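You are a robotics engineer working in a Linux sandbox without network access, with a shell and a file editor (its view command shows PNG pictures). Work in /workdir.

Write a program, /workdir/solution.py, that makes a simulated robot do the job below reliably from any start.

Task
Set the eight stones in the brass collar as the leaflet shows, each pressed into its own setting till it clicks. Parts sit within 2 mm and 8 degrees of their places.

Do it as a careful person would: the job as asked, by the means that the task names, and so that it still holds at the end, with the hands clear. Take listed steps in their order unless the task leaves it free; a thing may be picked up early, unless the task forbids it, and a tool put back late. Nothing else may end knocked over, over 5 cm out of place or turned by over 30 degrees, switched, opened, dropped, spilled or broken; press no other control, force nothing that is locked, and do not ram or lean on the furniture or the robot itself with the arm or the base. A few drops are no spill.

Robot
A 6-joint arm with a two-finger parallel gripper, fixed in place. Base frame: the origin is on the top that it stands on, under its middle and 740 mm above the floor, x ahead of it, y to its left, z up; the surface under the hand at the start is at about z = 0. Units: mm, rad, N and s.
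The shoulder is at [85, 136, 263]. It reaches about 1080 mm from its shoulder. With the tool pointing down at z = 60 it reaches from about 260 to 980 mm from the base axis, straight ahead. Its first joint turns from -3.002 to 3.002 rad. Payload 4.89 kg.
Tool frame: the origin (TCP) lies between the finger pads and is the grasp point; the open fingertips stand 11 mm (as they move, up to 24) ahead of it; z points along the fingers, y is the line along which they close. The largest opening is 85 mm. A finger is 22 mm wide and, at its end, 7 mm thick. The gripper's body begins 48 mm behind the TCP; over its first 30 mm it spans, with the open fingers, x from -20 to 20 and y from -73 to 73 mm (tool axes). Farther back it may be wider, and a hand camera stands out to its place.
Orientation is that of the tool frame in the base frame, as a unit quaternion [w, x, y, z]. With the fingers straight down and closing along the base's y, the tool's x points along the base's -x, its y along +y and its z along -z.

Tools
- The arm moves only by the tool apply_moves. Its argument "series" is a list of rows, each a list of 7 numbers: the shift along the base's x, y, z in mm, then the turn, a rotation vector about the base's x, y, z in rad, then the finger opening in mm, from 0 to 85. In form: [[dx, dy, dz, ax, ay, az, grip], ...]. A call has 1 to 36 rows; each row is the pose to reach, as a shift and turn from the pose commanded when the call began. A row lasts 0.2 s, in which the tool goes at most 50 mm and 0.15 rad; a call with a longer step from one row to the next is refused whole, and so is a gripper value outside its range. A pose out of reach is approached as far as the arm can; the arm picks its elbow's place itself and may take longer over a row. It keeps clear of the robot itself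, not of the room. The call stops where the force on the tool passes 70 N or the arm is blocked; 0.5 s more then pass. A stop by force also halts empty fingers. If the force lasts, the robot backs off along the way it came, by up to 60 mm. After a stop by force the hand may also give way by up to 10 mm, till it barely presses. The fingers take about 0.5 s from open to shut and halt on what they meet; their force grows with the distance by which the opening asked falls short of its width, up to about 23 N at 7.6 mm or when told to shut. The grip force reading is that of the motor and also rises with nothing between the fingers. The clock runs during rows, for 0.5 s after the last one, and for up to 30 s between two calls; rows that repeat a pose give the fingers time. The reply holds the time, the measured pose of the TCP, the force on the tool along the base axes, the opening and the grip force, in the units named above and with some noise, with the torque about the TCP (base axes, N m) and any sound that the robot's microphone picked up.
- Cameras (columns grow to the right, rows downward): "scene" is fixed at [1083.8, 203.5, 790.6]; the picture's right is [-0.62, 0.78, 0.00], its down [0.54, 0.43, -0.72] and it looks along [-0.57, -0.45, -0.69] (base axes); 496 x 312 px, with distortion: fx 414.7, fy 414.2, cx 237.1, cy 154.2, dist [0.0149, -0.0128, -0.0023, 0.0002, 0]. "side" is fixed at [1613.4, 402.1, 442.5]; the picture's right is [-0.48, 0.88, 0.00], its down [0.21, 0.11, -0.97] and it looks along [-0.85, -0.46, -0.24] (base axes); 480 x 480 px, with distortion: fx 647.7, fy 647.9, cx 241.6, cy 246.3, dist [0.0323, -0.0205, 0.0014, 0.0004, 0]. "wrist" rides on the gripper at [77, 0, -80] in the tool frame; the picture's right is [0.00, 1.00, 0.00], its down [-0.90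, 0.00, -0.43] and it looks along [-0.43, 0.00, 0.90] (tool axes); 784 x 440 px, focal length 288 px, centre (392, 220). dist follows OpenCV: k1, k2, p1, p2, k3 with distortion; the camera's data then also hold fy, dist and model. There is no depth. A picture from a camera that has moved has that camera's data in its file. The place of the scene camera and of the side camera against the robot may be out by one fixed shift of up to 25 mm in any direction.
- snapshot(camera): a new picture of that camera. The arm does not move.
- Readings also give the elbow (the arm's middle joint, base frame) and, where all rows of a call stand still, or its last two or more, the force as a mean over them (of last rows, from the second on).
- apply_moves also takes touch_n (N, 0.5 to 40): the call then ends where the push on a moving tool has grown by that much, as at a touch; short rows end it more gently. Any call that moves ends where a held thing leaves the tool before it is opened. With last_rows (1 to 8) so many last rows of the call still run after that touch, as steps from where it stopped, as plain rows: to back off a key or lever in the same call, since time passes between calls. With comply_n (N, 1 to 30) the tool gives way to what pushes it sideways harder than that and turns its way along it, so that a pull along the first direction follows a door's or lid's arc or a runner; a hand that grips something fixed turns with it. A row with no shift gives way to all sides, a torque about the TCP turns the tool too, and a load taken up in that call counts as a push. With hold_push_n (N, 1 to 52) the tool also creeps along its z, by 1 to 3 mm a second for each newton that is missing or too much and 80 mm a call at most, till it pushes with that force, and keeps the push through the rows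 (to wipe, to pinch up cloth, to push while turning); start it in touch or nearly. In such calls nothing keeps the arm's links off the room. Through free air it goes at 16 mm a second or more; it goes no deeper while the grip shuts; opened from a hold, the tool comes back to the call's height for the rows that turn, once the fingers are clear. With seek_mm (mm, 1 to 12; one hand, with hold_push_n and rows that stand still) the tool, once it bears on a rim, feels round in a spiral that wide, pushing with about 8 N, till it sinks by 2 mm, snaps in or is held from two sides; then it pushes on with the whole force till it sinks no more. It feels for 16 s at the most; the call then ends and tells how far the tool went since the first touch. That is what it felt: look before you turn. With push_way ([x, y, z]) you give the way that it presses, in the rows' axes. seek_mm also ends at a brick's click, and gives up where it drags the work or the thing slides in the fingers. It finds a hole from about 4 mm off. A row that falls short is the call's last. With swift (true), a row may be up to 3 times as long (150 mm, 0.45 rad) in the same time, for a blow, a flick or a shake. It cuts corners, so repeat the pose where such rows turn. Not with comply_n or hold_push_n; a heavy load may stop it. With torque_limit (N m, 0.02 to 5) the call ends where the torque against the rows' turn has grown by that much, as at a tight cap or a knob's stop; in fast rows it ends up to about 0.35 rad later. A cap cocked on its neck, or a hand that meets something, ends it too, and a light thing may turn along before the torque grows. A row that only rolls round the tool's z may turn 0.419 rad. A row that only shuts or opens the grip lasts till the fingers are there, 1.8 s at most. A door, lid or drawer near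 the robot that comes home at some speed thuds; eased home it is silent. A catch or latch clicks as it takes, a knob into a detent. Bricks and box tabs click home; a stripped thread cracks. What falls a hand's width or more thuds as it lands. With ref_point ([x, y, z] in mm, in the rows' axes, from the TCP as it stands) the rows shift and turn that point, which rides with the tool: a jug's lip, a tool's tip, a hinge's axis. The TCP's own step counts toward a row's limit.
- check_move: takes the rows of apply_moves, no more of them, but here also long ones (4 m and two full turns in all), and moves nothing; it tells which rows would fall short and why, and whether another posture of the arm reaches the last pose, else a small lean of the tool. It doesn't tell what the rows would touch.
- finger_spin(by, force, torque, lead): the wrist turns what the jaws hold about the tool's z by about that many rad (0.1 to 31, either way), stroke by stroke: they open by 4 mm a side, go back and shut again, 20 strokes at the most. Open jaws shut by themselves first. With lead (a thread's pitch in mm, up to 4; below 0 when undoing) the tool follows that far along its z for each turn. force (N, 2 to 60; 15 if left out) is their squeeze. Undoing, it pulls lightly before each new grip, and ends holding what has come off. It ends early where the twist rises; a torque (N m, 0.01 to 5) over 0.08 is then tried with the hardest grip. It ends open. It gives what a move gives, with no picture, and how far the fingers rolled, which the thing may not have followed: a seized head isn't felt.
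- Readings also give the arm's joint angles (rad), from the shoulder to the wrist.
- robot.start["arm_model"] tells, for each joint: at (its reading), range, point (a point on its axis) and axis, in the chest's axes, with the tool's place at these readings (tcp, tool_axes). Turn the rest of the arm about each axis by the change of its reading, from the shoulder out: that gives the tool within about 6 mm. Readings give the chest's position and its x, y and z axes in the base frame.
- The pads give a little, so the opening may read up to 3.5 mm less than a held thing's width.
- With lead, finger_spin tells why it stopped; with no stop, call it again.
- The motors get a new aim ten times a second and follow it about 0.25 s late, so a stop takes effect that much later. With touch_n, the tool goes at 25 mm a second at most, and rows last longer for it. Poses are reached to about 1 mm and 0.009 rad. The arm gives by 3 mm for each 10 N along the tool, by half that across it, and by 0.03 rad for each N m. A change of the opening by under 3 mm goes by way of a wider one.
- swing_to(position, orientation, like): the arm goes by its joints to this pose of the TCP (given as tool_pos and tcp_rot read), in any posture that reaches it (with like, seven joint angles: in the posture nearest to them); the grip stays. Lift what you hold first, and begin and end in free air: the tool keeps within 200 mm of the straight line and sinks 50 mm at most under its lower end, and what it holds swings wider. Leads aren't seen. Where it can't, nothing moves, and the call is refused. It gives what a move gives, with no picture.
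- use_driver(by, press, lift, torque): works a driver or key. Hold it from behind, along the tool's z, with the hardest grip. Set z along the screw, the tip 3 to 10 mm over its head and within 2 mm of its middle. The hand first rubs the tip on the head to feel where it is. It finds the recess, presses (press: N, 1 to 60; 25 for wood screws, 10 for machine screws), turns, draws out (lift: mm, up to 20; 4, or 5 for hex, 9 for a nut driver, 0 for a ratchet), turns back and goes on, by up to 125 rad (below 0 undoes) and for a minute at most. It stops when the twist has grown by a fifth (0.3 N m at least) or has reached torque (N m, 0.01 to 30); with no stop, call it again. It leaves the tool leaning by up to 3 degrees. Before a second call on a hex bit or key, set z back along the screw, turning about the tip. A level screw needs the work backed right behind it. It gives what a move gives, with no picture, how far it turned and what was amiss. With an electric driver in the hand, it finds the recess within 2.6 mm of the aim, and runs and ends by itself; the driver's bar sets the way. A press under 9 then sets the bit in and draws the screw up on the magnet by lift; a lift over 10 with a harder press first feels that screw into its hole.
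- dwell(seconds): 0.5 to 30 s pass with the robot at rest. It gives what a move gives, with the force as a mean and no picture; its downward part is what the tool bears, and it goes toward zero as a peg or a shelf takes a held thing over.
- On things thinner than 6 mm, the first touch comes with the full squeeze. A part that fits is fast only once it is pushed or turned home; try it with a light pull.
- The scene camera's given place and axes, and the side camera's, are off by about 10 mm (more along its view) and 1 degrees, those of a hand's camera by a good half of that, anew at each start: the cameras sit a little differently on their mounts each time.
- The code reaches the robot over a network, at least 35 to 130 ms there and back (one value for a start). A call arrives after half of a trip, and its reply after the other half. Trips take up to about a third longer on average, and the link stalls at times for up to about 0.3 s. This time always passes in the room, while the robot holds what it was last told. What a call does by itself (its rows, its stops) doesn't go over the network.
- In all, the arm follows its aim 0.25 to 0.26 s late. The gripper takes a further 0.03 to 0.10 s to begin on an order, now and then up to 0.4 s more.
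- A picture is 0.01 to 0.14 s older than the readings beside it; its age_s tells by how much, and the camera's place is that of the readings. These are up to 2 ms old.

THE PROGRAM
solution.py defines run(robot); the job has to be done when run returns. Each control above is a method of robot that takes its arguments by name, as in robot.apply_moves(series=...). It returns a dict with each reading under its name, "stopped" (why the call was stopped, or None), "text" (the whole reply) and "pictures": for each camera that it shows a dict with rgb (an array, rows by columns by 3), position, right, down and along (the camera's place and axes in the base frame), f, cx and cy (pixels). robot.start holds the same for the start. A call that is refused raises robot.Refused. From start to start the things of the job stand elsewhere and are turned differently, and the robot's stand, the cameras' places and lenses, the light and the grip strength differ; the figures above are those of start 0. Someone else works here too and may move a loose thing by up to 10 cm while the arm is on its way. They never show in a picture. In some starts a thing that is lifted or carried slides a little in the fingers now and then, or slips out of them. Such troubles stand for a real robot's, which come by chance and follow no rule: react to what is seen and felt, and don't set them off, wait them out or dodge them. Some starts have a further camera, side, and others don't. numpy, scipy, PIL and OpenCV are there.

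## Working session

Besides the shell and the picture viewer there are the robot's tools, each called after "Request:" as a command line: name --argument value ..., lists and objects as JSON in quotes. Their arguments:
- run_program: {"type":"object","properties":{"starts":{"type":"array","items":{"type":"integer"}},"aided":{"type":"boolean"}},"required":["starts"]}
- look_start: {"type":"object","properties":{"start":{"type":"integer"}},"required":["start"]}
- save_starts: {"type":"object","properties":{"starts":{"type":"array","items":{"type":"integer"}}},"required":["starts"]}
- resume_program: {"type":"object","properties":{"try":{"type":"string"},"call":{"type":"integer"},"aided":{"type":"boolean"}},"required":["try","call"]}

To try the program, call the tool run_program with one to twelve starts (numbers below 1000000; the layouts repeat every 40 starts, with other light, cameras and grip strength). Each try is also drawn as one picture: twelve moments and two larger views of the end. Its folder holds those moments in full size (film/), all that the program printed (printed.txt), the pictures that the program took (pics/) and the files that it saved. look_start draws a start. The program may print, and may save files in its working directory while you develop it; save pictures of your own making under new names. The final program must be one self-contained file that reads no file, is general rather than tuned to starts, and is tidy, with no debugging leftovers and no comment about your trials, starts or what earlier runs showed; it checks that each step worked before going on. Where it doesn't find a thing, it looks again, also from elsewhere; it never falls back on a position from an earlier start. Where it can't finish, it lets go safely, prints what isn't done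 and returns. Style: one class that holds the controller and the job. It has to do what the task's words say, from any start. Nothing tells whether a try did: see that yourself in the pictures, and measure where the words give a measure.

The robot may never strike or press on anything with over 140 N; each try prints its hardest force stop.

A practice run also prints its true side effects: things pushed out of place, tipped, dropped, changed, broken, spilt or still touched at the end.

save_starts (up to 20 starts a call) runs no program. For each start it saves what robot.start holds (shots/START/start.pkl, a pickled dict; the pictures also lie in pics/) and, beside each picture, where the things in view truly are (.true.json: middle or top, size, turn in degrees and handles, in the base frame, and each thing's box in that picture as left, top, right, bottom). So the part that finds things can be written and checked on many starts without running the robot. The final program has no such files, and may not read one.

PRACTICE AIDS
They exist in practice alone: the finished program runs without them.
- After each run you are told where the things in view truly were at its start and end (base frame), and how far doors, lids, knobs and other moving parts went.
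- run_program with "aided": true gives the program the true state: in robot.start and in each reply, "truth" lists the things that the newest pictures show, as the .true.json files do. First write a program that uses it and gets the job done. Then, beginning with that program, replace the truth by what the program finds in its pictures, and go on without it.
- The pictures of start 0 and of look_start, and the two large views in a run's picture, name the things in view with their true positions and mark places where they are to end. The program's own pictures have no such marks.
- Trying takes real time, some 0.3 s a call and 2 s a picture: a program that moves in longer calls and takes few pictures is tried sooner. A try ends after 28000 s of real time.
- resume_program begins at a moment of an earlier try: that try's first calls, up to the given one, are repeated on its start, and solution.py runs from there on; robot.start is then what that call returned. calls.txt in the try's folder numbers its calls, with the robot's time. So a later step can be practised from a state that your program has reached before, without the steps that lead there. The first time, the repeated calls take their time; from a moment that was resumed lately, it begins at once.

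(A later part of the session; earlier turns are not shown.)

```bash
cd /workdir && cat src/c_job.py
```

```text
# ---------------------------------------------------------------------------------- the job

GRIP_HEIGHT = 4.0     # fingertips over a held stone's underside: they just clear the bezel when it is home
CARRY_Z = 38.0        # lowest point of the hand and its load on the way
ARM_Z = 45.0          # lowest point of the arm behind the hand
MARGIN = 8.0          # kept between the arm and the furniture
PUSH = 28.0           # by which a stone is pushed out of a tight place
MAP_SPAN, MAP_STEP = 60, 0.5
LEANS = (0, 0.15, -0.15, 0.3, -0.3, 0.45, -0.45, 0.6, -0.6, 0.72, -0.72, 0.84, -0.84, 0.95, 1.05)
NECK_PLACES = [(0, -35), (0, -12), (30, -25), (-30, -25)]
TRIES = 15            # for each stone

# Where along the collar to look, from how far, after how many quarter turns, with what lean and how far upward.
CALIBRATION_VIEWS = [(200, 385, 0, 0.3, 0.1), (-170, 385, 0, 0.3, 0.1), (-80, 180, 0, 0, 0.15), (80, 180, 0, 0, 0.15),
                     (0, 200, 0, 0.5, 0.15), (0, 200, 0, 0, -0.3), (0, 150, 1, 0, 0.15), (80, 180, 2, 0, 0.15),
                     (-80, 180, 2, 0, 0.15)]


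class CollarSetter:
    """Drives the arm and does the job. A step that fails raises RuntimeError and is tried again."""

    def __init__(self, robot):
        self.robot = robot
        self.bias = np.zeros(3)     # from the tool's readings to the places given with the pictures
        self.mount = np.eye(4)      # error of the hand camera's given pose
        self.clicks = 0             # stones heard to snap in, less those heard to pop out
        self.board = self.collar = self.leaflet = self.held = None
        self.leaflet_half = LEAFLET_HALF
        self.spots = []             # where loose stones were seen
        self.bad_grasps, self.nudged = [], False
        self.deeper = 0.1           # by which grasps are lowered; it grows when the fingers slip over a stone
        self.tries = {kind: TRIES * len(stone.places) for kind, stone in STONES.items()}
        self.settings = [SimpleNamespace(kind=kind, place=place, done=False, pressed=False)
                         for kind, stone in STONES.items() for place in stone.places]
        self.read(robot.start)
        self.aim, self.grip = self.tool.copy(), min(self.opening, 85.0)

    # ------------------------------------------------------------------------------ moving

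    def listen(self, reply):
        heard = str(reply.get("heard", ""))
        self.clicks += heard.count("snap") - heard.count("pop")
        return reply

    def read(self, reply):
        self.listen(reply)
        w, x, y, z = reply["tcp_rot"]
        self.tool = frame(reply["tool_pos"] + self.bias, Rotation.from_quat([x, y, z, w]).as_rotvec())
        self.opening = reply["opening"]
        self.force = np.array(reply.get("mean force", reply["force"]))

    def rows(self, poses):
        rows, last = [], np.zeros(3)
        for pose in poses:
            turn = turn_between(self.aim, pose)
            last = min(turn, turn - 2 * np.pi * unit(turn), key=lambda other: norm(other - last))
            rows.append([float(v) for v in (*(pose[:3, 3] - self.aim[:3, 3]), *last, self.grip)])
        return rows

    def verdict(self, poses):
        """What the robot says of a way through these poses."""
        rows = self.rows(poses)
        return self.robot.check_move(series=rows[::-1][::len(rows) // 36 + 1][::-1])["text"]

    def follow(self, poses, **options):
        """Goes through the poses. Returns whether a touch that was asked for ended the move."""
        for first in range(0, len(poses), 21):
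            part = poses[first:first + 21]
            reply = self.robot.apply_moves(series=self.rows(part), **options)
            self.read(reply)
            stop = reply["stopped"] or ""
            if "as much as was asked" in stop:
                way = unit(part[-1][:3, 3] - self.aim[:3, 3])
                self.aim = frame(way * (way @ (self.tool - self.aim)[:3, 3])) @ self.aim
                return True
            if stop or "out of reach" in reply["text"]:
                self.aim = self.tool.copy()
                raise RuntimeError(stop.split(";")[0] or "the arm fell short of its aim")
            self.aim = part[-1]
        return False

    def move(self, goal, pace=40.0, **options):
        return self.follow(path_between(self.aim, goal, pace=pace), **options)

        self.grip = float(min(opening, 85))
        self.follow([self.aim] * 3)

    def steer(self, goal, drop=0.0, gain=0.6):
        """One small step: down by drop, and sideways by a part of what the readings lack to the goal."""
        error = (goal - self.tool)[:2, 3]
        self.follow([frame((*(error * gain * (norm(error) > 0.3)), -drop)) @ self.aim])

    def settle(self, goal, within, tries=4):
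        """Corrects the aim until the tool reads as being at the goal."""
        for _ in range(tries):
            error = (goal - self.tool)[:3, 3]
            if (np.abs(error) < within).all():
                return
            self.follow([frame(0.7 * error) @ self.aim])

    def clearance(self, tool):
        """Least distance from the arm and the hand to what stands about; under MARGIN past a joint's range."""
        if (arm := posture(tool)) is None:
            return -np.inf
        joints, links = arm
        play = np.minimum(joints - JOINT_LOW, JOINT_HIGH - joints).min()
        fingers = stand_distance(apply(tool, FINGER_SPHERES[:, :3])) - FINGER_SPHERES[:, 3]
        spheres = np.vstack([np.c_[apply(tool, HAND_SPHERES[:, :3]), HAND_SPHERES[:, 3]], links])
        centres = spheres[:, :3]
        distances = [centres[:, 2] - np.r_[[10] * len(HAND_SPHERES), [ARM_Z] * len(links)], stand_distance(centres)]
        if self.board is not None:
            points = apply(inv(self.board), centres)
            x, y, z = apply(inv(self.leaflet), centres).T
            distances += [box_distance(points, (-BOARD_HALF[0], -BOARD_HALF[1], 0), (*BOARD_HALF, WALL_Z)),
                          np.maximum(points[:, 1] - PEGBOARD_Y, z - PEGBOARD_Z),
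                          np.maximum(points[:, 1] - PACKS_Y, z - PACKS_Z),
                          np.max([np.abs(x) - self.leaflet_half, z - LEAFLET_HEIGHT,
                                  y * np.cos(LEAFLET_LEAN) + z * np.sin(LEAFLET_LEAN)], 0)]
        return min(*(np.min(distances, 0) - spheres[:, 3]), *fingers, MARGIN + 200 * play)

    def lowest(self, tool):
        points = finger_hulls(self.grip)[0] * (1, 0, 1)
        if self.held:
            points = np.vstack([points, apply(self.held.pose, STONES[self.held.kind].solid)])
        return apply(tool, points)[:, 2].min()

    def lifted(self, pose, height, slant):
        """The pose drawn up, straight or along the fingers, until the hand and its load are at this height."""
        way = pose[:3, 2] / pose[2, 2] if slant else np.array([0, 0, 1])
        return frame(way * max(0, height - self.lowest(pose))) @ pose

    def way_up(self):
        """The freest pose at carrying height to which the hand can be drawn."""
        poses = (self.lifted(self.aim, CARRY_Z + 1, slant) for slant in (False, True))
        return max(poses, key=lambda pose: min(self.clearance(pose), MARGIN))

    def route(self, goal, then=None):
        """The legs up, across and down to the goal that are clear and in reach, or None."""
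        if min(self.clearance(pose) for pose in (goal, goal if then is None else then)) < MARGIN:
            return None
        pace, asked = 30.0 if self.held else 45.0, 0
        tight = max(min(self.clearance(self.aim), self.clearance(self.way_up())) - 1, -100)

        def clear(pose):
            """A hand that starts in a tight place must gain its margin as it goes."""
            return self.clearance(pose) >= min(tight + 0.3 * max(norm((pose - self.aim)[:3, 3]) - 60, 0), MARGIN)

        for slant, rise, arc in product((False, True), (1, 15, 60, 140, 280), (False, True)):
            start, end = (self.lifted(pose, CARRY_Z + rise, slant) for pose in (self.aim, goal))
            across = path_between(start, end, arc, pace)
            legs = [path_between(self.aim, start, pace=pace)] * bool(start[2, 3] > self.aim[2, 3]) + [across]
            legs += [path_between(end, goal, pace=pace)] * bool(end[2, 3] > goal[2, 3])
            poses = sum(legs, [])
            if min(map(self.lowest, across)) < CARRY_Z or not all(map(clear, poses)):
                continue
            if np.abs(np.diff([posture(pose)[0] for pose in poses + [goal]], axis=0)).max() > 1:
                continue
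            verdict = self.verdict(poses + ([] if then is None else [then]))
            if "fall short" not in verdict:
                return legs
            asked += 1
            if asked == 3 or "no clear posture" in verdict:
                break
        return None

    def travel(self, goal, then=None, grip=None):
        """Goes to the goal if there is a way there and on to the pose then; tells whether there is."""
        legs = self.route(goal, then)
        for leg in legs or []:
            if grip is not None and self.lowest(self.aim) >= CARRY_Z:
                self.grip = grip
            self.follow(leg)
        if legs and grip is not None and abs(self.opening - grip) > 1.5:
            self.set_grip(grip)
        return legs is not None

    # ------------------------------------------------------------------------------ looking

    def picture(self, camera):
        return self.listen(self.robot.snapshot(camera=camera))["pictures"][camera]

    def look(self):
        self.follow([self.aim])
        view = make_view(self.picture("wrist"), self.mount, self.opening)
        self.bias = self.bias + (view.tool - self.tool)[:3, 3]
        self.aim = self.tool = view.tool
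        return view

    def look_at(self, point, distance, yaw=None, lean=0.0, above=0.3):
        """Takes a picture with the point so far off and by an angle above the middle, or None."""
        yaw = yaw_of(self.aim @ TOOL_DOWN) if yaw is None else yaw
        options = product(np.arange(-5, 7) * np.pi / 6, (0, 0.25, -0.25, 0.5, -0.5), (1, 1.25))
        for turn, more, farther in sorted(options, key=lambda o: abs(o[0]) + 5 * abs(o[1]) + 6 * o[2]):
            tool = tool_pose((0, 0, 0), yaw + turn, lean + more)
            camera = tool @ CAMERA @ self.mount
            eye = point - camera[:3, :3] @ (0, -np.sin(above), np.cos(above)) * distance * farther
            tool[:3, 3] = eye - camera[:3, 3]
            if (self.lowest(tool) > CARRY_Z and box_distance(np.linspace(point, eye, 20), *STAND_PLATE).min() > 10
                    and self.travel(tool, grip=85.0)):
                return self.look()
        return None

    def fixed_views(self):
        return [make_view(self.picture(name)) for name in ("scene", "side") if name in self.robot.start["pictures"]]

    def assume_board(self, board):
        """Until the leaflet is measured, all the room behind the board counts as taken."""
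        self.board, self.collar = board, raised(board, SEAT_Z)
        self.leaflet, self.leaflet_half = board @ frame((0, -115, 0)), 380.0

    def find_board(self):
        """Finds the board roughly, from other places if need be, and returns a view of it from above."""
        yaws = np.radians(np.arange(0, 360, 6))
        views = [make_view(picture) for picture in self.robot.start["pictures"].values()]
        for bearing in (0.0, -0.7, 0.7, -1.4, 1.4, None):
            guesses = sorted((match_board(view, (0, 0), 800, yaws, 5) for view in views), key=lambda g: -g[0])
            for score, guess in guesses:
                if score < 0.42:
                    break
                self.assume_board(guess)
                view = self.look_at(apply(guess, (0, 40, SEAT_Z)), 330, yaw_of(guess) - np.pi / 2, 0.2, 0.25)
                score, board = match_board(view, guess[:2, 3], 100, yaws, 3) if view else (0, None)
                if score > 0.45:
                    self.assume_board(board)
                    return view
            self.board = None
            if bearing is not None:
                self.move(raised(self.aim, max(0, PEGBOARD_Z + 50 - self.aim[2, 3])))
                self.travel(tool_pose(apply(spun(bearing), (480, 0, PEGBOARD_Z + 50)), bearing, 0.3), grip=85.0)
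                views = [self.look()] + self.fixed_views()
        raise RuntimeError("the collar's board is not in sight")

    def calibrate(self, first):
        """Fits the hand camera's mount and the collar's pose to views from several sides, and returns these."""
        views, found, x, guess = [], [], np.zeros(10), self.collar

        def collar(x):
            return guess @ level(*x[6:])

        def residual(x):
            mount = frame(x[:3], x[3:6])
            return np.concatenate([misfit(view, apply(collar(x), points), edges, normals, view.given @ mount)
                                   for view, (points, edges, normals) in zip(views, found)])

        sigma = np.r_[[8] * 3, [0.012] * 3, 30, 30, 0.3, 0.2]
        for step in [None] + CALIBRATION_VIEWS:
            view = first
            if step:
                aside, distance, quarters, lean, above = step
                view = self.look_at(apply(self.collar, (aside, 40, 0)), distance,
                                    yaw_of(self.collar) + (quarters - 1) * np.pi / 2, lean, above)
            if view is None:
                continue
            score, board = match_board(view, self.collar[:2, 3], 30, yaw_of(self.collar) + np.arange(-4, 5) * 0.025, 2)
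            if score < 0.35:
                continue
            seen = self.fit_collar(view, raised(board, SEAT_Z), (5, 5, 15, 0.05), (8, 5, 3))
            views.append(view)
            found.append(collar_edges(view, seen, 2, view.hand))
            x = robust_fit(residual, x, sigma, 10)
            self.mount, self.collar = frame(x[:3], x[3:6]), collar(x)
        for view in views:
            view.camera = view.given @ self.mount
        found[:] = [collar_edges(view, self.collar, 2, view.hand) for view in views]
        if len(views) < 6:
            raise RuntimeError("the collar was seen from too few sides")
        x = robust_fit(residual, x, sigma)
        if np.median(np.abs(residual(x))) > 0.5:
            raise RuntimeError("the views of the collar disagree")
        self.mount, self.collar = frame(x[:3], x[3:6]), collar(x)
        self.assume_board(raised(self.collar, -SEAT_Z))
        return views

    def seat(self, setting):
        return self.collar @ frame((*setting.place, 0))

    def set_solids(self):
        return [apply(self.seat(setting), STONES[setting.kind].solid) for setting in self.settings if setting.done]

    def fit_collar(self, view, collar, sigma, reaches, solids=()):
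        hidden = view.hand | cover(view, [*self.set_solids(), *solids], 3)
        x = np.zeros(4)
        for reach in reaches:
            points, edges, normals = collar_edges(view, collar @ level(*x), reach, hidden)
            x = robust_fit(lambda x: misfit(view, apply(collar @ level(*x), points), edges, normals), x, sigma)
< truncated lines 287-509 >
...(lean) + 15 * max(askew - 0.85, -0.6 - askew, 0) + 20 * abs(girdle[2, 1])
                               + 0.8 * grip.depth * (abs(plumb) > 2.5) + 0.5 * norm(turn_between(self.aim, tool)))
                if self.clearance(grasp.tool) >= MARGIN:
                    options.append(grasp)
        return options

    def pushes(self, stone):
        """Ways to push a stone toward free floor, as (cost, the tool's pose behind it, direction)."""
        solid, floor = apply(stone.pose, STONES[stone.kind].solid), underside(stone.kind, stone.pose)
        middle, options = np.r_[solid[:, :2].mean(0), floor], []
        ground = self.ground(middle, stone)
        free = cv2.distanceTransform((ground.maps[0.5] < floor + 1.5).astype(np.uint8), cv2.DIST_L2, 5) * MAP_STEP
        for bearing, quarters, lean, height in product(np.arange(24) * np.pi / 12, range(4), LEANS, (3.5, 7.5)):
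            way = apply(spun(bearing), (1, 0, 0))
            if norm(middle) < 380 and way @ unit(middle) < 0:
                continue
            tool = tool_pose((0, 0, 0), bearing + quarters * np.pi / 2, lean)
            fingers = apply(tool, finger_points(0, 0))
            tips = fingers[fingers[:, 2] < fingers[:, 2].min() + STONE_HEIGHT - height]
            behind = ((solid - middle) @ way).min() - ((tips - tips.mean(0)) @ way).max() - 2.5
            tool[:3, 3] = middle + behind * way - (*tips.mean(0)[:2], tips[:, 2].min() - height)
            if (self.room(ground, fingers + tool[:3, 3])
                    and min(self.clearance(tool), self.clearance(frame(PUSH * way) @ tool)) >= MARGIN):
                ahead = look_up(free, MAP_STEP, np.outer((0.2, 0.6, 1), PUSH * way)).clip(0, 35).sum()
                homeward = way @ unit(self.board[:3, 3] - middle)
                options.append((height + 10 * abs(lean) + 3 * (quarters % 2 == 0) - ahead - 8 * homeward, tool, way))
        return options

    # ------------------------------------------------------------------------------ handling

    def approach(self, stone):
        """Brings the open fingers over a stone and measures it from there. Returns the grasp, if there is one."""
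        def below(grasp):
            return gap_between(grasp.tool, self.aim) < 9 and norm(turn_between(self.aim, grasp.tool)) < 0.15

        for loyalty in (0, 5, 15, 100):
            for grasp in sorted(self.grasps(stone), key=lambda grasp: grasp.cost - loyalty * below(grasp))[:150]:
                if loyalty and below(grasp) and "fall short" not in self.verdict([raised(grasp.tool, 13), grasp.tool]):
                    return grasp
                if self.travel(raised(grasp.tool, 24), grasp.tool, grasp.opening + 6):
                    break
            else:
                break
            stone.views.append(self.look())
            stone.pose, quality = refit_stone(stone.kind, stone.views, stone.pose, stone.floors)
            if quality < 0.2:
                self.note_stones(stone.views[-1], [stone.kind])
                raise RuntimeError(f"the {stone.kind} stone is no longer where it was")
        return None

    def squeeze(self, width, narrowest):
        """Grips gently first, since fingers that slip would wedge themselves up over a stone. Tells if they hold."""
        def holding():
            return narrowest - 2 < self.opening < width + 3 and self.force[2] < 8

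        self.set_grip(width - 3.5)
        while holding() and self.opening < self.grip + 2.5:
            self.set_grip(self.grip - 3.5)
        if holding():
            self.set_grip(max(self.opening - 12, 0))
        return holding()

    def pick(self, stone, grasp):
        self.bad_grasps.append(grasp.tool)
        self.grip = grasp.opening
        over, down = raised(grasp.tool, 13), raised(grasp.tool, -self.deeper)
        self.move(over)
        self.settle(over, (0.6, 0.6, 1.5))
        self.move(raised(self.aim, down[2, 3] - self.tool[2, 3] + 0.5), pace=4, touch_n=4)
        if self.tool[2, 3] > grasp.tool[2, 3] + 2.5:
            raise RuntimeError(f"the fingers met something beside the {stone.kind} stone")
        self.settle(down, (1.2, 1.2, 0.45))
        if not self.squeeze(grasp.grip.width, min(grip.width for grip in STONES[stone.kind].grips)):
            self.deeper = min(self.deeper + 0.5 * grasp.ready, 1.1)
            raise RuntimeError(f"the grip on the {stone.kind} stone failed")
        pose = inv(grasp.tool) @ stone.pose
        pose[[0, 2], 3] = (inv(self.tool) @ stone.pose)[[0, 2], 3]
        self.held = SimpleNamespace(kind=stone.kind, pose=pose, width=grasp.grip.width)
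        self.forget(stone.kind, stone.pose[:3, 3], 20)
        self.move(raised(self.aim, 12), pace=6)
        self.bad_grasps = []

    def nudge(self, stone):
        """Pushes a stone that cannot be gripped into the open, with the shut fingertips."""
        for _, tool, way in sorted(self.pushes(stone), key=lambda push: push[0])[:150]:
            if self.travel(raised(tool, 18), tool, 0.0):
                break
        else:
            raise RuntimeError(f"the {stone.kind} stone is out of reach")
        self.settle(raised(tool, 18), (0.8, 0.8, 1.5))
        self.move(raised(self.aim, tool[2, 3] - self.tool[2, 3]), pace=4, touch_n=4)
        self.move(frame(PUSH * way) @ self.aim, pace=4, touch_n=4)
        self.note(stone.kind, stone.pose[:3, 3] + 0.8 * PUSH * way)
        self.move(frame((0, 0, 18) - 3 * way) @ self.aim, pace=6)

    def let_go(self, opening):
        """Opens the fingers and lifts them off the stone."""
        held, self.held = self.held, None
        self.note(held.kind, apply(self.tool @ held.pose, (0, 0, STONE_HEIGHT / 2)))
        self.set_grip(opening)
        self.move(raised(self.aim, 16), pace=6)

    def layings(self, lean, holds):
        """Poses in which the leaning tool lays its stone on the neck form; first those that allow one of the holds."""
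        held, options = self.held, []
        for (x, y), turn in product(NECK_PLACES, np.arange(-11, 13) * np.pi / 12):
            place = apply(self.board, (x, y, NECK_Z))
            tool = tool_pose((0, 0, 0), yaw_of(self.aim @ TOOL_DOWN) + turn, lean)
            middle = apply(tool @ held.pose, (0, 0, STONE_HEIGHT / 2))
            tool[:3, 3] = place - (*middle[:2], self.lowest(tool))
            lying = level(*place, yaw_of(tool @ held.pose))
            awkward = not any(self.clearance(lying @ hold) > MARGIN + 5 for hold in holds)
            taken = any(norm((spot.place - place)[:2]) < 35 for spot in self.spots)
            off_centre = norm(np.subtract((x, y), NECK_PLACES[0]))
            options.append((20 * taken + 10 * awkward + abs(turn - 0.5) + off_centre / 20, tool))
        return [tool for _, tool in sorted(options, key=lambda option: option[0])]

    def put_aside(self):
        """Lays the held stone on the neck form to be gripped afresh: upright if the arm can, else on its side."""
        held, settings = self.held, self.free_settings(self.held.kind)
        holds = [(grip.pose @ frame((0, 0, GIRDLE_Z - GRIP_HEIGHT - tip_ahead(grip.width))), grip.width)
                 for grip in STONES[held.kind].grips if grip.square]
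        holds = [hold for hold, width in holds if self.placings(held.kind, inv(hold), width, settings)]
        rests = np.arctan2(held.pose[0, 2], -held.pose[2, 2]) - np.arange(-2, 3) * np.pi / 2
        for lean in sorted([*LEANS, *rests.clip(min(LEANS), max(LEANS))],
                           key=lambda lean: (np.abs(lean - rests) + (0.5, 0.3, 0, 0.3, 0.5)).min()):
            for tool in self.layings(lean, holds if abs(lean - rests[2]) < 0.8 else []):
                if self.travel(raised(tool, 10), raised(tool, -3)):
                    self.move(raised(self.aim, -13), pace=2.5, touch_n=3)
                    return self.let_go(max(self.opening, held.width) + 12)
        raise RuntimeError("there is no way to the neck form")

    def check_hold(self, view):
        """Measures the held stone again; tells whether it still sits in the fingers as it was gripped."""
        held, sigma = self.held, (2, 1, 0.01, 1e-3, 1e-3, 0.05)
        pose, quality = fit_stone(held.kind, [view], view.tool @ held.pose, sigma, (6, 3, 2), view.tool)
        pose = inv(view.tool) @ pose
        moved = norm((pose - held.pose)[:3, 3])
        held.pose = pose
        return quality > 0.35 and moved < 1.5

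    def insert(self):
        """Lowers the held stone into a setting and lets go. Returns the setting, or None if it still holds it."""
        held = self.held
        for _, setting, turn, opening in self.placings(held.kind, held.pose, held.width, self.free_settings(held.kind)):
            home = self.seat(setting) @ turn @ inv(held.pose)
            if self.travel(raised(home, 9), home):
                break
        else:
            return None
        for _ in range(2):
            view = self.look()
            if not self.check_hold(view):
                return None
            self.track_collar(view, [apply(view.tool @ held.pose, STONES[held.kind].solid)])
            home = self.seat(setting) @ turn @ inv(held.pose)
            self.move(raised(home, 6.5))
            self.settle(raised(home, 6.5), (0.5, 0.5, 1.5), 2)
            clicks = self.clicks
            while self.clicks <= clicks and self.force[2] < 4.5 and self.aim[2, 3] > home[2, 3] - 4:
                self.steer(home, 1.0, 0.5 * (self.tool[2, 3] > home[2, 3] + 2))
            setting.done = self.clicks > clicks
            if setting.done or self.tool[2, 3] < home[2, 3] + 2.2:
                self.let_go(opening)
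                return setting
            self.move(raised(self.aim, home[2, 3] + 9 - self.aim[2, 3]), pace=4)
        return None

    def press(self, setting):
        """Presses on a stone with the shut fingers. It is set if it clicks, or has clicked and is still down."""
        top = apply(self.seat(setting), (0, 0, STONE_HEIGHT + tip_ahead(0)))
        yaw = yaw_of(self.aim @ TOOL_DOWN)
        for tool in (tool_pose(top, yaw + turn) for turn in (0, 0.8, -0.8, 1.6, -1.6, np.pi)):
            if self.travel(raised(tool, 12), tool, 0.0):
                break
        else:
            raise RuntimeError(f"there is no way to press on the {setting.kind} stone")
        clicks = self.clicks
        self.move(raised(tool, 3), pace=4, touch_n=4)
        while self.clicks <= clicks and self.force[2] < 9 and self.aim[2, 3] > tool[2, 3] - 6:
            self.steer(tool, 1.0, 0.5 * (self.force[2] < 1.5))
        setting.done = self.clicks > clicks or (setting.done and abs(self.tool[2, 3] - tool[2, 3]) < 1.2)
        setting.pressed = not setting.done
        self.move(raised(self.aim, 14), pace=5)
        if not setting.done:
            self.note(setting.kind, self.seat(setting)[:3, 3])

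    def count_set(self):
        return sum(setting.done for setting in self.settings)

    def press_popped(self, last):
        """Presses the set stones, from the last one outward, until each pop has been made good by a click."""
        for setting in sorted(self.settings, key=lambda setting: norm(np.subtract(setting.place, last.place))):
            if setting.done and self.clicks < self.count_set():
                self.press(setting)
        self.clicks = self.count_set()

    def set_stone(self, kind):
        """One try at bringing a stone of this kind a step nearer to being set."""
        stone = self.locate(kind)
        setting = next((setting for setting in self.settings if setting.kind == kind and not setting.done
                        and gap_between(stone.pose, self.seat(setting)) < 2.5 and tilt_of(stone.pose) < 0.35), None)
        if setting is None or setting.pressed:
            grasp = self.approach(stone)
            stuck = grasp is None or grasp.cramped or len(self.bad_grasps) % 3 == 2
            self.nudged = grasp is None or (stuck and setting is None and not self.nudged)
            if self.nudged:
                return self.nudge(stone)
            self.pick(stone, grasp)
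            setting = self.insert() if grasp.ready else None
            if setting is None:
                return self.put_aside()
        else:
            setting.done = self.clicks > self.count_set()
        if not setting.done:
            self.press(setting)
        if not setting.done:
            raise RuntimeError(f"the {kind} stone did not click")
        self.forget(kind, self.seat(setting)[:3, 3], 20)
        self.press_popped(setting)

    def check_collar(self):
        """Looks over the collar, and presses any stone that may not be in place."""
        view = self.look_at(apply(self.collar, (0, 30, 0)), 260, above=0.2)
        for setting in self.settings:
            core = apply(self.seat(setting), STONES[setting.kind].solid * (0.8, 0.8, 0.3) + (0, 0, 8))
            shown = view and (sample(colour_cue(view, setting.kind), project(view, core)[None]) > 0).mean() > 0.4
            if setting.done and not shown:
                self.press(setting)
        self.press_popped(self.settings[-1])

    def recover(self):
        """After a step has failed: no stone in the fingers, and the fingers off whatever they touch."""
        if self.held and self.opening < self.grip + 4:
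            self.note(self.held.kind, self.tool[:3, 3] * (1, 1, 0))
            self.held = None
        if not self.held and self.grip < self.opening - 5:
            self.set_grip(self.opening + 5)
        self.move(self.way_up(), pace=10)
        if self.held:
            self.put_aside()

    def attempt(self, step, *arguments):
        """Runs a step; if it fails in any way, says so and gets the hand free. Tells whether it worked."""
        try:
            step(*arguments)
            return True
        except Exception as trouble:
            print(f"Trouble: {trouble}")
        for _ in range(3):
            try:
                self.recover()
                break
            except Exception as trouble:
                print(f"Trouble while getting the hand free: {trouble}")
        return False

    def prepare(self):
        views = self.calibrate(self.find_board())
        self.find_leaflet_and_stones([view for view in views if view.camera[2, 3] > 280])

    def withdraw(self):
        self.move(raised(self.aim, max(0, 130 - self.aim[2, 3])))

    def missing(self):
        return [setting.kind for setting in self.settings if not setting.done]

    def run(self):
        if any(self.attempt(self.prepare) for _ in range(3)):
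            while kind := next((kind for kind in self.missing() if self.tries[kind] > 0), None):
                self.tries[kind] -= 1
                if self.attempt(self.set_stone, kind) and not self.missing():
                    self.attempt(self.check_collar)
        self.attempt(self.withdraw)
        print(f"Not set: {', '.join(self.missing())}" if self.missing() else "All eight stones are set.")


def run(robot):
    CollarSetter(robot).run()
```

```bash
cd /workdir && sed -n 285,512p src/c_job.py
```

```text
            points, edges, normals = collar_edges(view, collar @ level(*x), reach, hidden)
            x = robust_fit(lambda x: misfit(view, apply(collar @ level(*x), points), edges, normals), x, sigma)
        return collar @ level(*x)

    def track_collar(self, view, solids=()):
        """The collar lies loose on its board and shifts a little when it is touched."""
        self.collar = self.fit_collar(view, self.collar, (1.5, 1.5, 0.01, 0.015), (5, 3, 2), solids)

    def patches(self, view, kind):
        """Loose stones of a kind that a view seems to show."""
        hidden = view.hand | cover(view, [apply(self.leaflet, leaflet_card(self.leaflet_half)), *self.set_solids()], 3)
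        found = []
        for place, trust in colour_patches(view, kind, hidden):
            x, y, _ = apply(inv(self.board), place)
            near = view.tool is None or norm(place - view.camera[:3, 3]) < 700
            if abs(x) < 650 and PACKS_Y < y < 450 and near:
                found.append(SimpleNamespace(kind=kind, place=place, trust=trust))
        return found

    def note(self, kind, place, trust=1.0):
        self.forget(kind, place, 25)
        self.spots.append(SimpleNamespace(kind=kind, place=place, trust=trust))

    def note_stones(self, view, kinds=STONES):
        for kind in kinds:
            for patch in sorted(self.patches(view, kind), key=lambda patch: patch.trust):
                self.note(kind, patch.place, patch.trust)

    def forget(self, kind, place, radius):
        self.spots = [spot for spot in self.spots if spot.kind != kind or norm((spot.place - place)[:2]) > radius]

    def survey(self, places, distance):
        """Looks down on these places of the board's frame and returns the views."""
        yaw = yaw_of(self.board) - np.pi / 2
        places = sorted((apply(self.board, (x, y, 0)) for x, y in places), key=lambda p: norm(p - self.aim[:3, 3]))
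        views = (self.look_at(place, distance, yaw, 0.3, 0.1) for place in places)
        return [view for view in views if view]

    def find_leaflet_and_stones(self, views):
        for places in ([], [(0, -40)], [(-120, -60), (120, -60)]):
            views += self.survey(places, 400)
            contrast, leaflet = match_leaflet(views, self.board)
            if contrast > 0.25:
                self.leaflet, self.leaflet_half = leaflet, LEAFLET_HALF + 5
                break
        for view in views:
            self.note_stones(view)

    def look_aslant(self, place, top_view, lean=0.0):
        """A further view of a stone, from a side on which nothing stands before it."""
        floor = self.heights(place[None, :2])[0]
        wedge = np.vstack([ellipse(r, r)[18:31] for r in (11, 14, 17, 21, 25)])
        now, rims = yaw_of(self.aim @ TOOL_DOWN), rim_mask(top_view) & ~stone_mask(top_view)

        def hindrance(turn):
            points = apply(level(*place[:2], TRAY_RIM_Z, now + turn), wedge)
            height = np.maximum(self.heights(points), TRAY_RIM_Z * carve([top_view], [rims], [top_view.hand], points))
            return np.maximum(height - floor, 0).mean() + 0.2 * abs(turn)

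        turn = min(np.arange(-5, 7) * np.pi / 6, key=hindrance)
        return self.look_at(place + (0, 0, floor), 185, now + turn, lean, -0.3)

    def measure(self, kind, place, top_view):
        """Measures a stone that a view from above shows at this place. None if it cannot be seen from the side."""
        views = [top_view, self.look_aslant(place, top_view)]
        if views[1] is None:
            return None
        poses = stone_poses(kind, views, place)
        floors = self.floors(top_view, apply(poses[-1], STONES[kind].solid))
        pose = likeliest_pose(kind, views, poses, floors)
        if len(poses) > 1 or tilt_of(pose) > 0.2:
            low = self.look_aslant(np.r_[apply(pose, (0, 0, GIRDLE_Z))[:2], STONE_HEIGHT / 2], top_view, -0.35)
            pose = likeliest_pose(kind, views + [low] * bool(low), poses, floors)
        pose, quality = refit_stone(kind, views, pose, floors)
        return SimpleNamespace(kind=kind, pose=pose, quality=quality, views=views, floors=floors)

    def inspect(self, kind, place):
        """Looks closely where a stone was seen, and follows it if it has been moved. None if there is none."""
        yaw = None
        for _ in range(4):
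            view = self.look_at(place, 165, yaw)
            self.forget(kind, place, 30)
            patches = [patch for patch in self.patches(view, kind) if norm(patch.place - place) < 170] if view else []
            if not patches:
                break
            patch = max(patches, key=lambda patch: min(patch.trust, 0.4) - 1e-3 * norm(patch.place - place))
            centred, place = norm(patch.place - place) < 25, patch.place
            if centred and (stone := self.measure(kind, place, view)):
                if stone.quality > (0.4 if patch.trust > 0.55 else 0.55) - 0.15 * (yaw is not None):
                    self.note(kind, place)
                    return stone
                if patch.trust < 0.4:
                    break
                yaw = yaw_of(self.aim @ TOOL_DOWN) + 1
        return None

    def locate(self, kind):
        """Finds a loose stone of this kind: where one was seen, else by looking over the whole table."""
        rough = [(-170, 20), (200, 20)]
        close = list(product((-330, -110, 110, 330), (-110, 150)))
        for search in (list, lambda: self.survey(rough, 400), self.fixed_views, lambda: self.survey(close, 260)):
            for view in search():
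                self.note_stones(view, [kind])
            for _ in range(6):
                spots = [spot for spot in self.spots if spot.kind == kind]
                if not spots:
                    break
                best = max(spots, key=lambda spot: min(spot.trust, 0.4) - 1e-4 * norm(spot.place - self.aim[:3, 3]))
                if stone := self.inspect(kind, best.place):
                    return stone
        self.tries[kind] -= TRIES // 2
        raise RuntimeError(f"no loose {kind} stone is in sight")

    # ------------------------------------------------------------------------------ planning

    def heights(self, places):
        """Height of the board, the collar and the stones in it at these places."""
        points = apply(inv(self.collar), places[..., :2])
        height = look_up(BOARD, BOARD_STEP, points)[..., 0]
        for setting in self.settings:
            if setting.done:
                outline = STONES[setting.kind].outline
                sides = unit(np.roll(outline, -1, 0) - outline)[:, ::-1] * (1, -1)
                inside = ((points[..., :2] - setting.place) @ sides.T <= (outline * sides).sum(1) + 0.5).all(-1)
                height = np.where(inside, SEAT_Z + STONE_HEIGHT, height)
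        return height

    def floors(self, view, solid):
        """The heights on which a stone that is seen from above could lie."""
        heights = np.unique(self.heights(grid(6, 2) + solid[:, :2].mean(0)))
        heights[heights == 0] = TRAY_Z * on_tray(view, solid)
        return np.r_[heights, [SEAT_Z] * np.isclose(heights, BEZEL_Z).any().item()]

    def clutter(self, places, stone):
        """Height of what stands round a loose stone: the leaflet, and the rims and stones that its views show."""
        solid = apply(stone.pose, STONES[stone.kind].solid)
        floor = solid[:, 2].min()
        board = apply(self.board, list(product(*[(-half, half) for half in BOARD_HALF], (0, WALL_Z))))
        own = [view.hand | cover(view, [solid], 3) for view in stone.views]
        rims = carve(stone.views, map(rim_mask, stone.views),
                     [hidden | cover(view, [board], 2) for view, hidden in zip(stone.views, own)],
                     apply(frame((0, 0, TRAY_RIM_Z - 1)), places))
        others = carve(stone.views, map(stone_mask, stone.views), own, apply(frame((0, 0, floor + 6)), places))
        x, y, _ = np.moveaxis(apply(inv(self.leaflet), places), 2, 0)
        card = (np.abs(x) < self.leaflet_half) * (4 - y) / np.tan(LEAFLET_LEAN)
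        return np.max([card, tidy_mask(rims, 0, 2) * TRAY_RIM_Z, floor + tidy_mask(others, 0, 4) * STONE_HEIGHT], 0)

    def ground(self, centre, stone=None):
        """Height maps round a place, each grown sideways by a margin."""
        places = grid(MAP_SPAN, MAP_STEP) + centre[:2]
        height = np.maximum(self.heights(places), self.clutter(places, stone) if stone else 0).astype(np.float32)
        maps = {margin: cv2.dilate(height, disc(margin / MAP_STEP)) for margin in (0.5, 1.5, 3.0)}
        return SimpleNamespace(centre=centre[:2], maps=maps)

    @staticmethod
    def room(ground, points, dip=0.0):
        """The widest margin by which these points of the fingers clear the ground; 0 if they do not."""
        places = points[:, :2] - ground.centre
        return max([margin for margin, heights in ground.maps.items()
                    if (points[:, 2] + dip > look_up(heights, MAP_STEP, places)).all()], default=0)

    def free_settings(self, kind):
        return [(setting, self.ground(self.seat(setting)[:3, 3])) for setting in self.settings
                if setting.kind == kind and not setting.done]

    def placings(self, kind, held, width, settings):
        """Ways to bring a stone so held into a free setting, as (cost, setting, turn, opening), best first."""
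        stone, ways = STONES[kind], []
        for (setting, ground), k in product(settings, range(stone.symmetry)):
            turn = spun(2 * np.pi * k / stone.symmetry)
            tool = self.seat(setting) @ turn @ inv(held)
            if self.clearance(tool) < MARGIN or abs(posture(tool)[0][5]) > 2.9:
                continue
            for gap in (5.0, 3.0, 1.8):
                margin = self.room(ground, apply(tool, finger_points(width, width + 2 * gap)), 1.5)
                if margin:
                    inward = unit(apply(self.collar, (0, 20, 0)) - self.seat(setting)[:3, 3]) @ tool[:3, 0]
                    ways.append((1 - inward + (5 - gap) + (3 - margin), setting, turn, width + 2 * gap))
                    break
        return sorted(ways, key=lambda way: way[0])

    def fit_fingers(self, ground, tool, width, shift):
        """The best of the small changes to a grasp that make room for the fingers."""
        options = []
        for along, higher in product((0, 3.5, -3.5, 7, -7), (0, 1.7, 2.5)):
            if abs(shift + along) > 9:
                continue
            moved = tool @ frame((shift + along, 0, -higher))
            failed = sum(gap_between(moved, bad) < 12 and norm(turn_between(moved, bad)) < 0.35
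                         for bad in self.bad_grasps)
            for gap in (4, 2.5, 1.5):
                margin = self.room(ground, apply(moved, finger_points(width, width + 2 * gap)))
                cost = (0.5 * abs(along) + 4 * higher + 1.2 * (4 - gap) + 1.5 * (3 - margin)
                        + 6 * (margin < 1) + 30 * (margin == 0) + 10 * failed)
                options.append(SimpleNamespace(tool=moved, opening=width + 2 * gap, cost=cost, cramped=margin == 0))
                if cost == 0:
                    return options[-1]
        return min(options, key=lambda option: option.cost)

    def grasps(self, stone):
        """Ways to grip a stone. With one that is ready it can go straight into a setting."""
        model, options = STONES[stone.kind], []
        ground, settings = self.ground(stone.pose[:3, 3], stone), self.free_settings(stone.kind)
        bottom = underside(stone.kind, stone.pose)
        for grip in model.grips:
            girdle = stone.pose @ grip.pose
            if abs(girdle[2, 1]) > 0.25:
                continue
            plumb = np.arctan2(-girdle[2, 0], -girdle[2, 2])
            height = girdle[2, 3] - bottom
            depth = np.clip(height - GRIP_HEIGHT, 0.5, 2.8)
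            back = frame((0, 0, depth - tip_ahead(grip.width)))
            ready = grip.square and tilt_of(stone.pose) < 0.02
            ways = self.placings(stone.kind, inv(grip.pose @ back), grip.width, settings) if ready else []
            for lean in LEANS:
                tool = girdle @ frame(turn=(0, plumb + lean, 0)) @ back
                if self.clearance(tool) < MARGIN - 8:
                    continue
                # Leaning fingers take the stone near their lower corner, so that this stays off the floor.
                corner = (height - 1.6 - depth * np.cos(lean)) / max(abs(np.sin(lean)), 0.01)
                grasp = self.fit_fingers(ground, tool, grip.width, np.sign(lean) * np.clip(11 - corner, 0, 8.5))
                grasp.grip, grasp.ready = grip, bool(ways) and lean == 0
                askew = (plumb + lean + np.pi) % (2 * np.pi) - np.pi
                grasp.cost += ((ways[0][0] if grasp.ready else 12) + 2 * (not grip.square) + 10 * grip.skew
                               + 6 * abs(lean) + 15 * max(askew - 0.85, -0.6 - askew, 0) + 20 * abs(girdle[2, 1])
                               + 0.8 * grip.depth * (abs(plumb) > 2.5) + 0.5 * norm(turn_between(self.aim, tool)))
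                if self.clearance(grasp.tool) >= MARGIN:
                    options.append(grasp)
```

```bash
cd /workdir && cat src/a_model.py
```

```text
"""Sets the eight stones in the brass collar, in the order of the leaflet.

Lengths are in mm, angles in rad and forces in N. A pose is a 4 x 4 matrix. The board's frame has
its origin on the table under the board's middle, with y toward the pendant.
"""
from itertools import product
from types import SimpleNamespace

import cv2
import numpy as np
from numpy.linalg import inv, norm
from scipy import ndimage
from scipy.spatial.transform import Rotation


# ---------------------------------------------------------------------------------- geometry

def frame(position=(0, 0, 0), turn=(0, 0, 0)):
    pose = np.eye(4)
    pose[:3, :3] = cv2.Rodrigues(np.array(turn, float))[0]
    pose[:3, 3] = position
    return pose


def level(x, y, z, yaw):
    return frame((x, y, z), (0, 0, yaw))


def spun(yaw):
    return level(0, 0, 0, yaw)


def raised(pose, by):
    return frame((0, 0, by)) @ pose


def apply(pose, points):
    points = np.asarray(points, float)
    return points @ pose[:3, :points.shape[-1]].T + pose[:3, 3]


def turn_between(start, end):
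    return Rotation.from_matrix(end[:3, :3] @ start[:3, :3].T).as_rotvec()


def gap_between(one, other):
    """Distance of two poses, seen from above."""
    return norm(one[:2, 3] - other[:2, 3])


def yaw_of(pose):
    return np.arctan2(pose[1, 0], pose[0, 0])


def tilt_of(pose):
    return np.arccos(np.clip(pose[2, 2], -1, 1))


def unit(vectors):
    return vectors / np.maximum(norm(vectors, axis=-1, keepdims=True), 1e-9)


def ellipse(a, b, taper=0.0):
    t = np.arange(48) * np.pi / 24
    return np.c_[a * np.cos(t) * (1 - taper * np.sin(t)), b * np.sin(t)]


def grid(span, step):
    """Points of a square raster about the origin; rows run along y."""
    line = np.arange(-span, span + step / 2, step)
    return np.dstack(np.meshgrid(line, line))


def look_up(raster, step, points):
    """Values of a square raster about the origin; its border holds for all beyond it."""
    last = len(raster) - 1
    index = np.rint(points[..., :2] / step + last / 2).astype(int).clip(0, last)
    return raster[index[..., 1], index[..., 0]]


def disc(radius):
    return (norm(grid(int(radius), 1), axis=2) <= radius + 0.2).astype(np.uint8)


def box_distance(points, low, high):
    return norm(np.maximum(np.maximum(np.subtract(low, points), points - high), 0), axis=-1)


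def robust_fit(residual, x, sigma, rounds=5):
    """Fits x to pixel residuals that hold outliers, with a normal prior about zero."""
    sigma = np.asarray(sigma, float)
    steps = np.diag(np.minimum(sigma, 1) * 1e-3)
    for _ in range(rounds):
        r = residual(x)
        if not len(r):
            break
        slopes = np.stack([(residual(x + h) - r) / h.sum() for h in steps], 1)
        scale = max(0.3, 1.5 * np.median(np.abs(r)))
        weighted = slopes.T / (4 * (scale ** 2 + r ** 2))
        x = x - np.linalg.solve(weighted @ slopes + np.diag(sigma ** -2), weighted @ r + x / sigma ** 2)
    return x


TOOL_DOWN = frame(turn=(0, np.pi, 0))


# ---------------------------------------------------------------------------------- the things

FELT_Z, SEAT_Z, NECK_Z, BEZEL_Z, WALL_Z = 14.0, 16.4, 19.2, 20.2, 21.8
TRAY_Z, TRAY_RIM_Z = 4.0, 9.3
STONE_HEIGHT, GIRDLE_Z = 13.1, 4.8
NECK_CENTRE, NECK_RADIUS = (0, -42.65), 62.7
BOARD_HALF = (104.8, 124.0)
LEAFLET_HALF, LEAFLET_HEIGHT, LEAFLET_LEAN = 210.0, 265.0, 0.47
PEGBOARD_Y, PEGBOARD_Z, PACKS_Y, PACKS_Z = -405.0, 440.0, -295.0, 95.0

# Rings of a stone as (scale of its outline, height).
DOME = [(1, 0.6), (1, 9.0)] + [(np.cos(t), 9 + 4.3 * np.sin(t)) for t in np.radians([20, 40, 55, 70, 82])]
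CROWN = [(1, 0.6), (1, 8.6), (0.6, 13.0)]
TURNED_OVER = frame((0, 0, 2 * GIRDLE_Z), (0, np.pi, 0))


def girdle_grip(outline, yaw, symmetry, flats):
    """Where upright fingers, turned by yaw, close on a stone; square grips are those that line it up."""
    x, y, _ = apply(spun(-yaw), outline).T
    near, far, width = x[y < y.min() + 0.05].mean(), x[y > y.max() - 0.05].mean(), np.ptp(y)
    pose = level(0, 0, GIRDLE_Z, yaw) @ frame(((near + far) / 2, y.min() + width / 2, 0)) @ TOOL_DOWN
    return SimpleNamespace(pose=pose, width=width, depth=np.ptp(x), skew=abs(far - near) / width,
                           square=abs(np.sin((yaw + np.pi / 2 - flats) * max(symmetry, 2) / 2)) < 0.01)


def stone_model(outline, rings, places, symmetry, flats):
    """A stone's own axes are the collar's when it is set; flats is a direction across its flat sides."""
    solid = np.vstack([np.c_[outline * scale, np.full(len(outline), z)] for scale, z in rings])
    yaws, middle = np.arange(12) * np.pi / 6, frame((0, 0, -STONE_HEIGHT / 2))
    rolls = np.arange(4 if symmetry == 1 else 2 if symmetry < 12 else 1) * np.pi / max(symmetry, 2)
    return SimpleNamespace(outline=outline, solid=solid, places=places, symmetry=symmetry, domed=rings is DOME,
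                           upright=[spun(yaw) @ middle for yaw in yaws[:max(12 // symmetry, 1)]],
                           tumbled=[spun(yaw) @ frame(turn=(0, over * np.pi / 4, 0)) @ spun(roll - flats) @ middle
                                    for yaw, over, roll in product(yaws, (1, 2, 3), rolls)],
                           grips=[girdle_grip(outline, k * np.pi / 12, symmetry, flats) for k in range(24)])


# In the order of the leaflet's steps.
STONES = {
    "turquoise": stone_model(ellipse(14.8, 19.83), DOME, [(0, 46.4)], 2, 0),
    "amber": stone_model(ellipse(10.42, 13.8, 0.31), DOME, [(0, 89.35)], 1, 0),
    "coral": stone_model(ellipse(13.63, 13.63)[::8], CROWN, [(37.24, 33.84), (-37.24, 33.84)], 6, np.pi / 2),
    "lapis": stone_model(np.vstack([apply(spun(k * np.pi / 2), [(12.58, -1.24), (12.58, 1.24)])[:, :2]
                                    for k in range(4)]), CROWN, [(64.0, 10.25), (-64.0, 10.25)], 4, np.pi / 4),
    "jade": stone_model(ellipse(8.82, 8.82), DOME, [(75.3, -18.8), (-75.3, -18.8)], 24, 0),
}


def underside(kind, pose):
    """Height of a stone's lowest point."""
    return min(apply(pose, STONES[kind].solid)[:, 2].min(), pose[2, 3])


# The outer edge of the collar's right half, from the pendant's tip on.
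COLLAR_EDGE = np.array([
    (0, 108.8), (2.2, 108.5), (5.0, 107.3), (7.4, 105.6), (8.5, 104.5), (12.8, 98.5), (13.6, 97.2), (15.5, 91.5),
    (16.2, 88.6), (16.3, 84.1), (14.7, 78.3), (12.1, 74.7), (9.8, 72.7), (9.2, 71.3), (9.4, 69.7), (10.2, 68.4),
    (13.6, 65.5), (17.1, 60.6), (17.8, 59.3), (20.1, 52.2), (20.5, 49.1), (21.3, 47.8), (22.8, 47.2), (24.4, 47.4),
    (27.7, 50.4), (29.1, 51.0), (44.1, 51.1), (46.9, 50.3), (49.0, 48.3), (54.2, 40.9), (56.2, 35.3), (56.3, 33.8),
    (55.7, 29.3), (56.6, 28.0), (58.1, 27.3), (64.0, 28.5), (67.0, 28.1), (68.3, 27.5), (75.6, 22.2), (81.7, 13.7),
    (82.5, 10.8), (82.0, 7.9), (80.7, 5.3), (76.4, -0.8), (76.2, -2.5), (77.1, -3.9), (82.7, -6.3), (86.1, -9.2),
    (88.5, -13.0), (89.6, -17.3), (89.7, -20.3), (87.9, -25.9), (86.1, -28.3), (82.5, -31.1)])


def collar_outline():
    """Points along the outer and inner edges of the collar's plate, and their outward normals."""
    length = np.r_[0, np.cumsum(norm(np.diff(COLLAR_EDGE, axis=0), axis=1))]
    marks = np.arange(0.75, length[-1], 1.5)
    before, outer, after = (np.stack([np.interp(marks + d, length, c) for c in COLLAR_EDGE.T], 1)
                            for d in (-0.5, 0, 0.5))
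    arc = np.arange(0.012, 1.3, 0.024)
    radial = np.c_[np.sin(arc), np.cos(arc)]
    points = np.vstack([outer, NECK_CENTRE + NECK_RADIUS * radial])
    normals = np.vstack([unit(after - before)[:, ::-1] * (-1, 1), -radial])
    return np.vstack([points, points * (-1, 1)]), np.vstack([normals, normals * (-1, 1)])


def board_raster():
    """The board from above: height, and the brightness and yellowness by which it is recognised."""
    x, y = np.moveaxis(grid(170, BOARD_STEP), 2, 0)
    x = np.abs(x)
    neck = np.hypot(x, y - NECK_CENTRE[1])

    def inside(polygon, grow=0.0):
        corners = np.rint((polygon + 170) / BOARD_STEP).astype(np.int32)
        mask = cv2.fillPoly(np.zeros(x.shape, np.uint8), [corners], 1)
        return cv2.dilate(mask | mask[:, ::-1], disc(grow / BOARD_STEP)) > 0

    raster = np.zeros(x.shape + (3,), np.float32)
    raster[:] = 0, 1, 0.9
    raster[(x < 127) & (np.abs(y + 1.5) < 12.5)] = 3.5, 0.8, 0.4
    raster[np.hypot(x - 118, y + 2) < 6] = 7.5, 0.8, 0.4
    raster[(x < BOARD_HALF[0]) & (np.abs(y) < BOARD_HALF[1])] = WALL_Z, 0.1, 0.4
    raster[(x < BOARD_HALF[0] - 9.7) & (np.abs(y) < BOARD_HALF[1] - 10)] = FELT_Z, 0.1, 0.15
    raster[inside(np.vstack([COLLAR_EDGE, (70, -35), (0, -35)]))] = SEAT_Z, 0.9, 1.5
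    raster[((neck < 69) & (y < -33)) | (np.hypot(x - 19.2, y - 88) < 3.2)] = NECK_Z, 0.6, 0.8
    raster[neck < NECK_RADIUS] = NECK_Z, 0.45, 0.3
    for stone in STONES.values():
        raster[inside(stone.outline + stone.places[0], 3)] = BEZEL_Z, 0.9, 1.5
    return raster


BOARD_STEP = 0.5
BOARD = board_raster()
OUTLINE, OUTLINE_NORMALS = collar_outline()


# ---------------------------------------------------------------------------------- the robot

SHOULDER = np.array([60.0, 0, 263])
UPPER_ARM, FOREARM, ARM_OFFSET, WRIST_LINK, TOOL_LENGTH = 425.0, 392.0, 134.0, 100.0, 242.0
JOINT_LOW = np.array([-2.9, -1.6, 0.15, -1.1, 0.4, -2.97])
JOINT_HIGH = np.array([2.9, 1.9, 2.755, 4.7, 2.74, 2.97])
STAND_PLATE, FOOT_RADIUS = ((-150, -216, 69), (151, 125, 102)), 112.0
MAST, MAST_RADIUS = (-100, -170), 33.0
CAMERA = frame((77, 0, -80), (0, -np.radians(25.5), 0)) @ spun(np.pi / 2)
HAND_SPHERES = np.array([(0, 45, -25, 17), (0, -45, -25, 17), (0, 53, -62, 22), (0, -53, -62, 22), (0, 0, -62, 24),
                         (-30, 0, -90, 25), (0, 0, -105, 42), (0, 0, -150, 45), (0, 0, -195, 42), (0, 0, -250, 50),
                         (78, 0, -86, 23)])
FINGER_SPHERES = np.array([(0, 0, 10, 17), (0, 24, 8, 18), (0, -24, 8, 18), (0, 45, -2, 17), (0, -45, -2, 17)])


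def stand_distance(points):
    """Distance from the robot's own stand: a plate on a round foot, with a mast in one corner."""
    foot = np.maximum(norm(points[:, :2], axis=1) - FOOT_RADIUS, points[:, 2] - STAND_PLATE[0][2])
    return np.min([box_distance(points, *STAND_PLATE), foot, norm(points[:, :2] - MAST, axis=1) - MAST_RADIUS], 0)


def tool_pose(position, yaw, lean=0.0):
    """Fingers down, then leaned about the line along which they close."""
    return level(*position, yaw) @ TOOL_DOWN @ frame(turn=(0, lean, 0))


def posture(tool):
    """Joint angles and spheres (x, y, z, radius) round the arm, or None if the pose is too near or too far."""
    wrist = tool[:3, 3] - TOOL_LENGTH * tool[:3, 2] - SHOULDER
    reach = np.hypot(*wrist[:2])
    if reach <= ARM_OFFSET:
        return None
    pan = np.arctan2(wrist[1], wrist[0]) - np.arcsin(ARM_OFFSET / reach)
    ahead, left = np.array([np.cos(pan), np.sin(pan), 0]), np.array([-np.sin(pan), np.cos(pan), 0])
    link = unit(np.cross(tool[:3, 2], left))
    end = wrist - WRIST_LINK * link - ARM_OFFSET * left
    cosine = (end @ end - UPPER_ARM ** 2 - FOREARM ** 2) / (2 * UPPER_ARM * FOREARM)
    if abs(cosine) >= 1:
        return None
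    bend = np.arccos(cosine)
    lift = np.arctan2(end @ ahead, end[2]) - np.arctan2(FOREARM * np.sin(bend), UPPER_ARM + FOREARM * cosine)
    joints = np.array([pan, lift, bend, lift + bend + np.arctan2(link[2], link @ ahead),
                       np.arccos(tool[:3, 2] @ left), np.arctan2(left @ tool[:3, 0], left @ tool[:3, 1])])
    elbow = UPPER_ARM * (np.sin(lift) * ahead + (0, 0, np.cos(lift)))
    centres = np.vstack([end + ARM_OFFSET * left - 55 * link, end + np.outer((-15, 60, 150), left),
                         np.linspace(end, elbow, 7)[1:], np.linspace(elbow, elbow / 2, 3) + ARM_OFFSET * left])
    return joints, np.c_[centres + SHOULDER, [48] * 9 + [65] * 4]


def tip_ahead(opening):
    """How far the fingertips stand ahead of the TCP."""
    return np.sqrt(57.5 ** 2 - (opening / 2 - 5.5) ** 2) - 33


def finger_hulls(opening):
    """Corners of the convex parts of the hand that its camera sees, in the tool frame."""
    tip, half = tip_ahead(opening), opening / 2
    parts = ([(11, half, half + 7, tip), (11, half, half + 7, tip - 38)],
             [(8, half + 6, half + 10, tip - 9), (14, half, half + 14, tip - 38)],
             [(14, half - 1, half + 34, tip - 39), (20, min(half, 8), 78, -62), (38, 0, 70, -85)])
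    return [np.array([(x, side * y, z) for wide, *across, z in part for x in (wide, -wide) for y in across])
            for side in (1, -1) for part in parts]


def finger_points(shut, opening):
    """Points on the underside of the room that the fingers sweep between two openings."""
    tip, outer = tip_ahead(shut), opening / 2 + 7
    across = np.linspace(shut / 2 + 1, outer, 7)
    points = [(x, y, tip) for x in np.linspace(-11, 11, 12) for y in across]
    points += [(x, y, tip - up) for x in (-11, 11) for y in across[::2] for up in (3, 6, 10, 15, 22, 30)]
    points += [(x, outer + 2 + up / 8, tip - up) for x in np.linspace(-9, 9, 7) for up in (8, 14, 22)]
    return np.vstack([points, np.multiply(points, (1, -1, 1))])


def path_between(start, end, arc=False, pace=40.0):
    """Poses from start to end, straight or round the base; the wrist turns the way its joint allows."""
    def split(pose):
        axis = np.cross((0, 0, -1), pose[:3, 2])
        tilt = unit(axis) * np.arctan2(norm(axis), -pose[2, 2])
        x, y, z = pose[:3, 3] - SHOULDER
        place = (np.hypot(x, y), np.arctan2(y, x), z) if arc else (x, y, z)
        return np.r_[place, tilt, yaw_of(frame(turn=-tilt) @ pose @ TOOL_DOWN)]

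    def join(values):
        a, b, z = values[:3]
        place = (a * np.cos(b), a * np.sin(b), z) if arc else (a, b, z)
        return frame(SHOULDER + place, values[3:6]) @ spun(values[6]) @ TOOL_DOWN

    first, last = split(start), split(end)
    arms = posture(start), posture(end)
    wanted = 0.0
    if all(arms):
        change = arms[1][0] - arms[0][0]
        wanted = change[0] - change[5]
    last[6] += 2 * np.pi * np.round((wanted - last[6] + first[6]) / (2 * np.pi))
    probes = np.array([join(values)[:3, 3] for values in np.linspace(first, last, 9)])
    length = 8 * norm(np.diff(probes, axis=0), axis=1).max()
    count = int(max(length / pace, (norm(last[3:6] - first[3:6]) + abs(last[6] - first[6])) / 0.135)) + 1
    return [join(values) for values in np.linspace(first, last, count + 1)[1:]]
```

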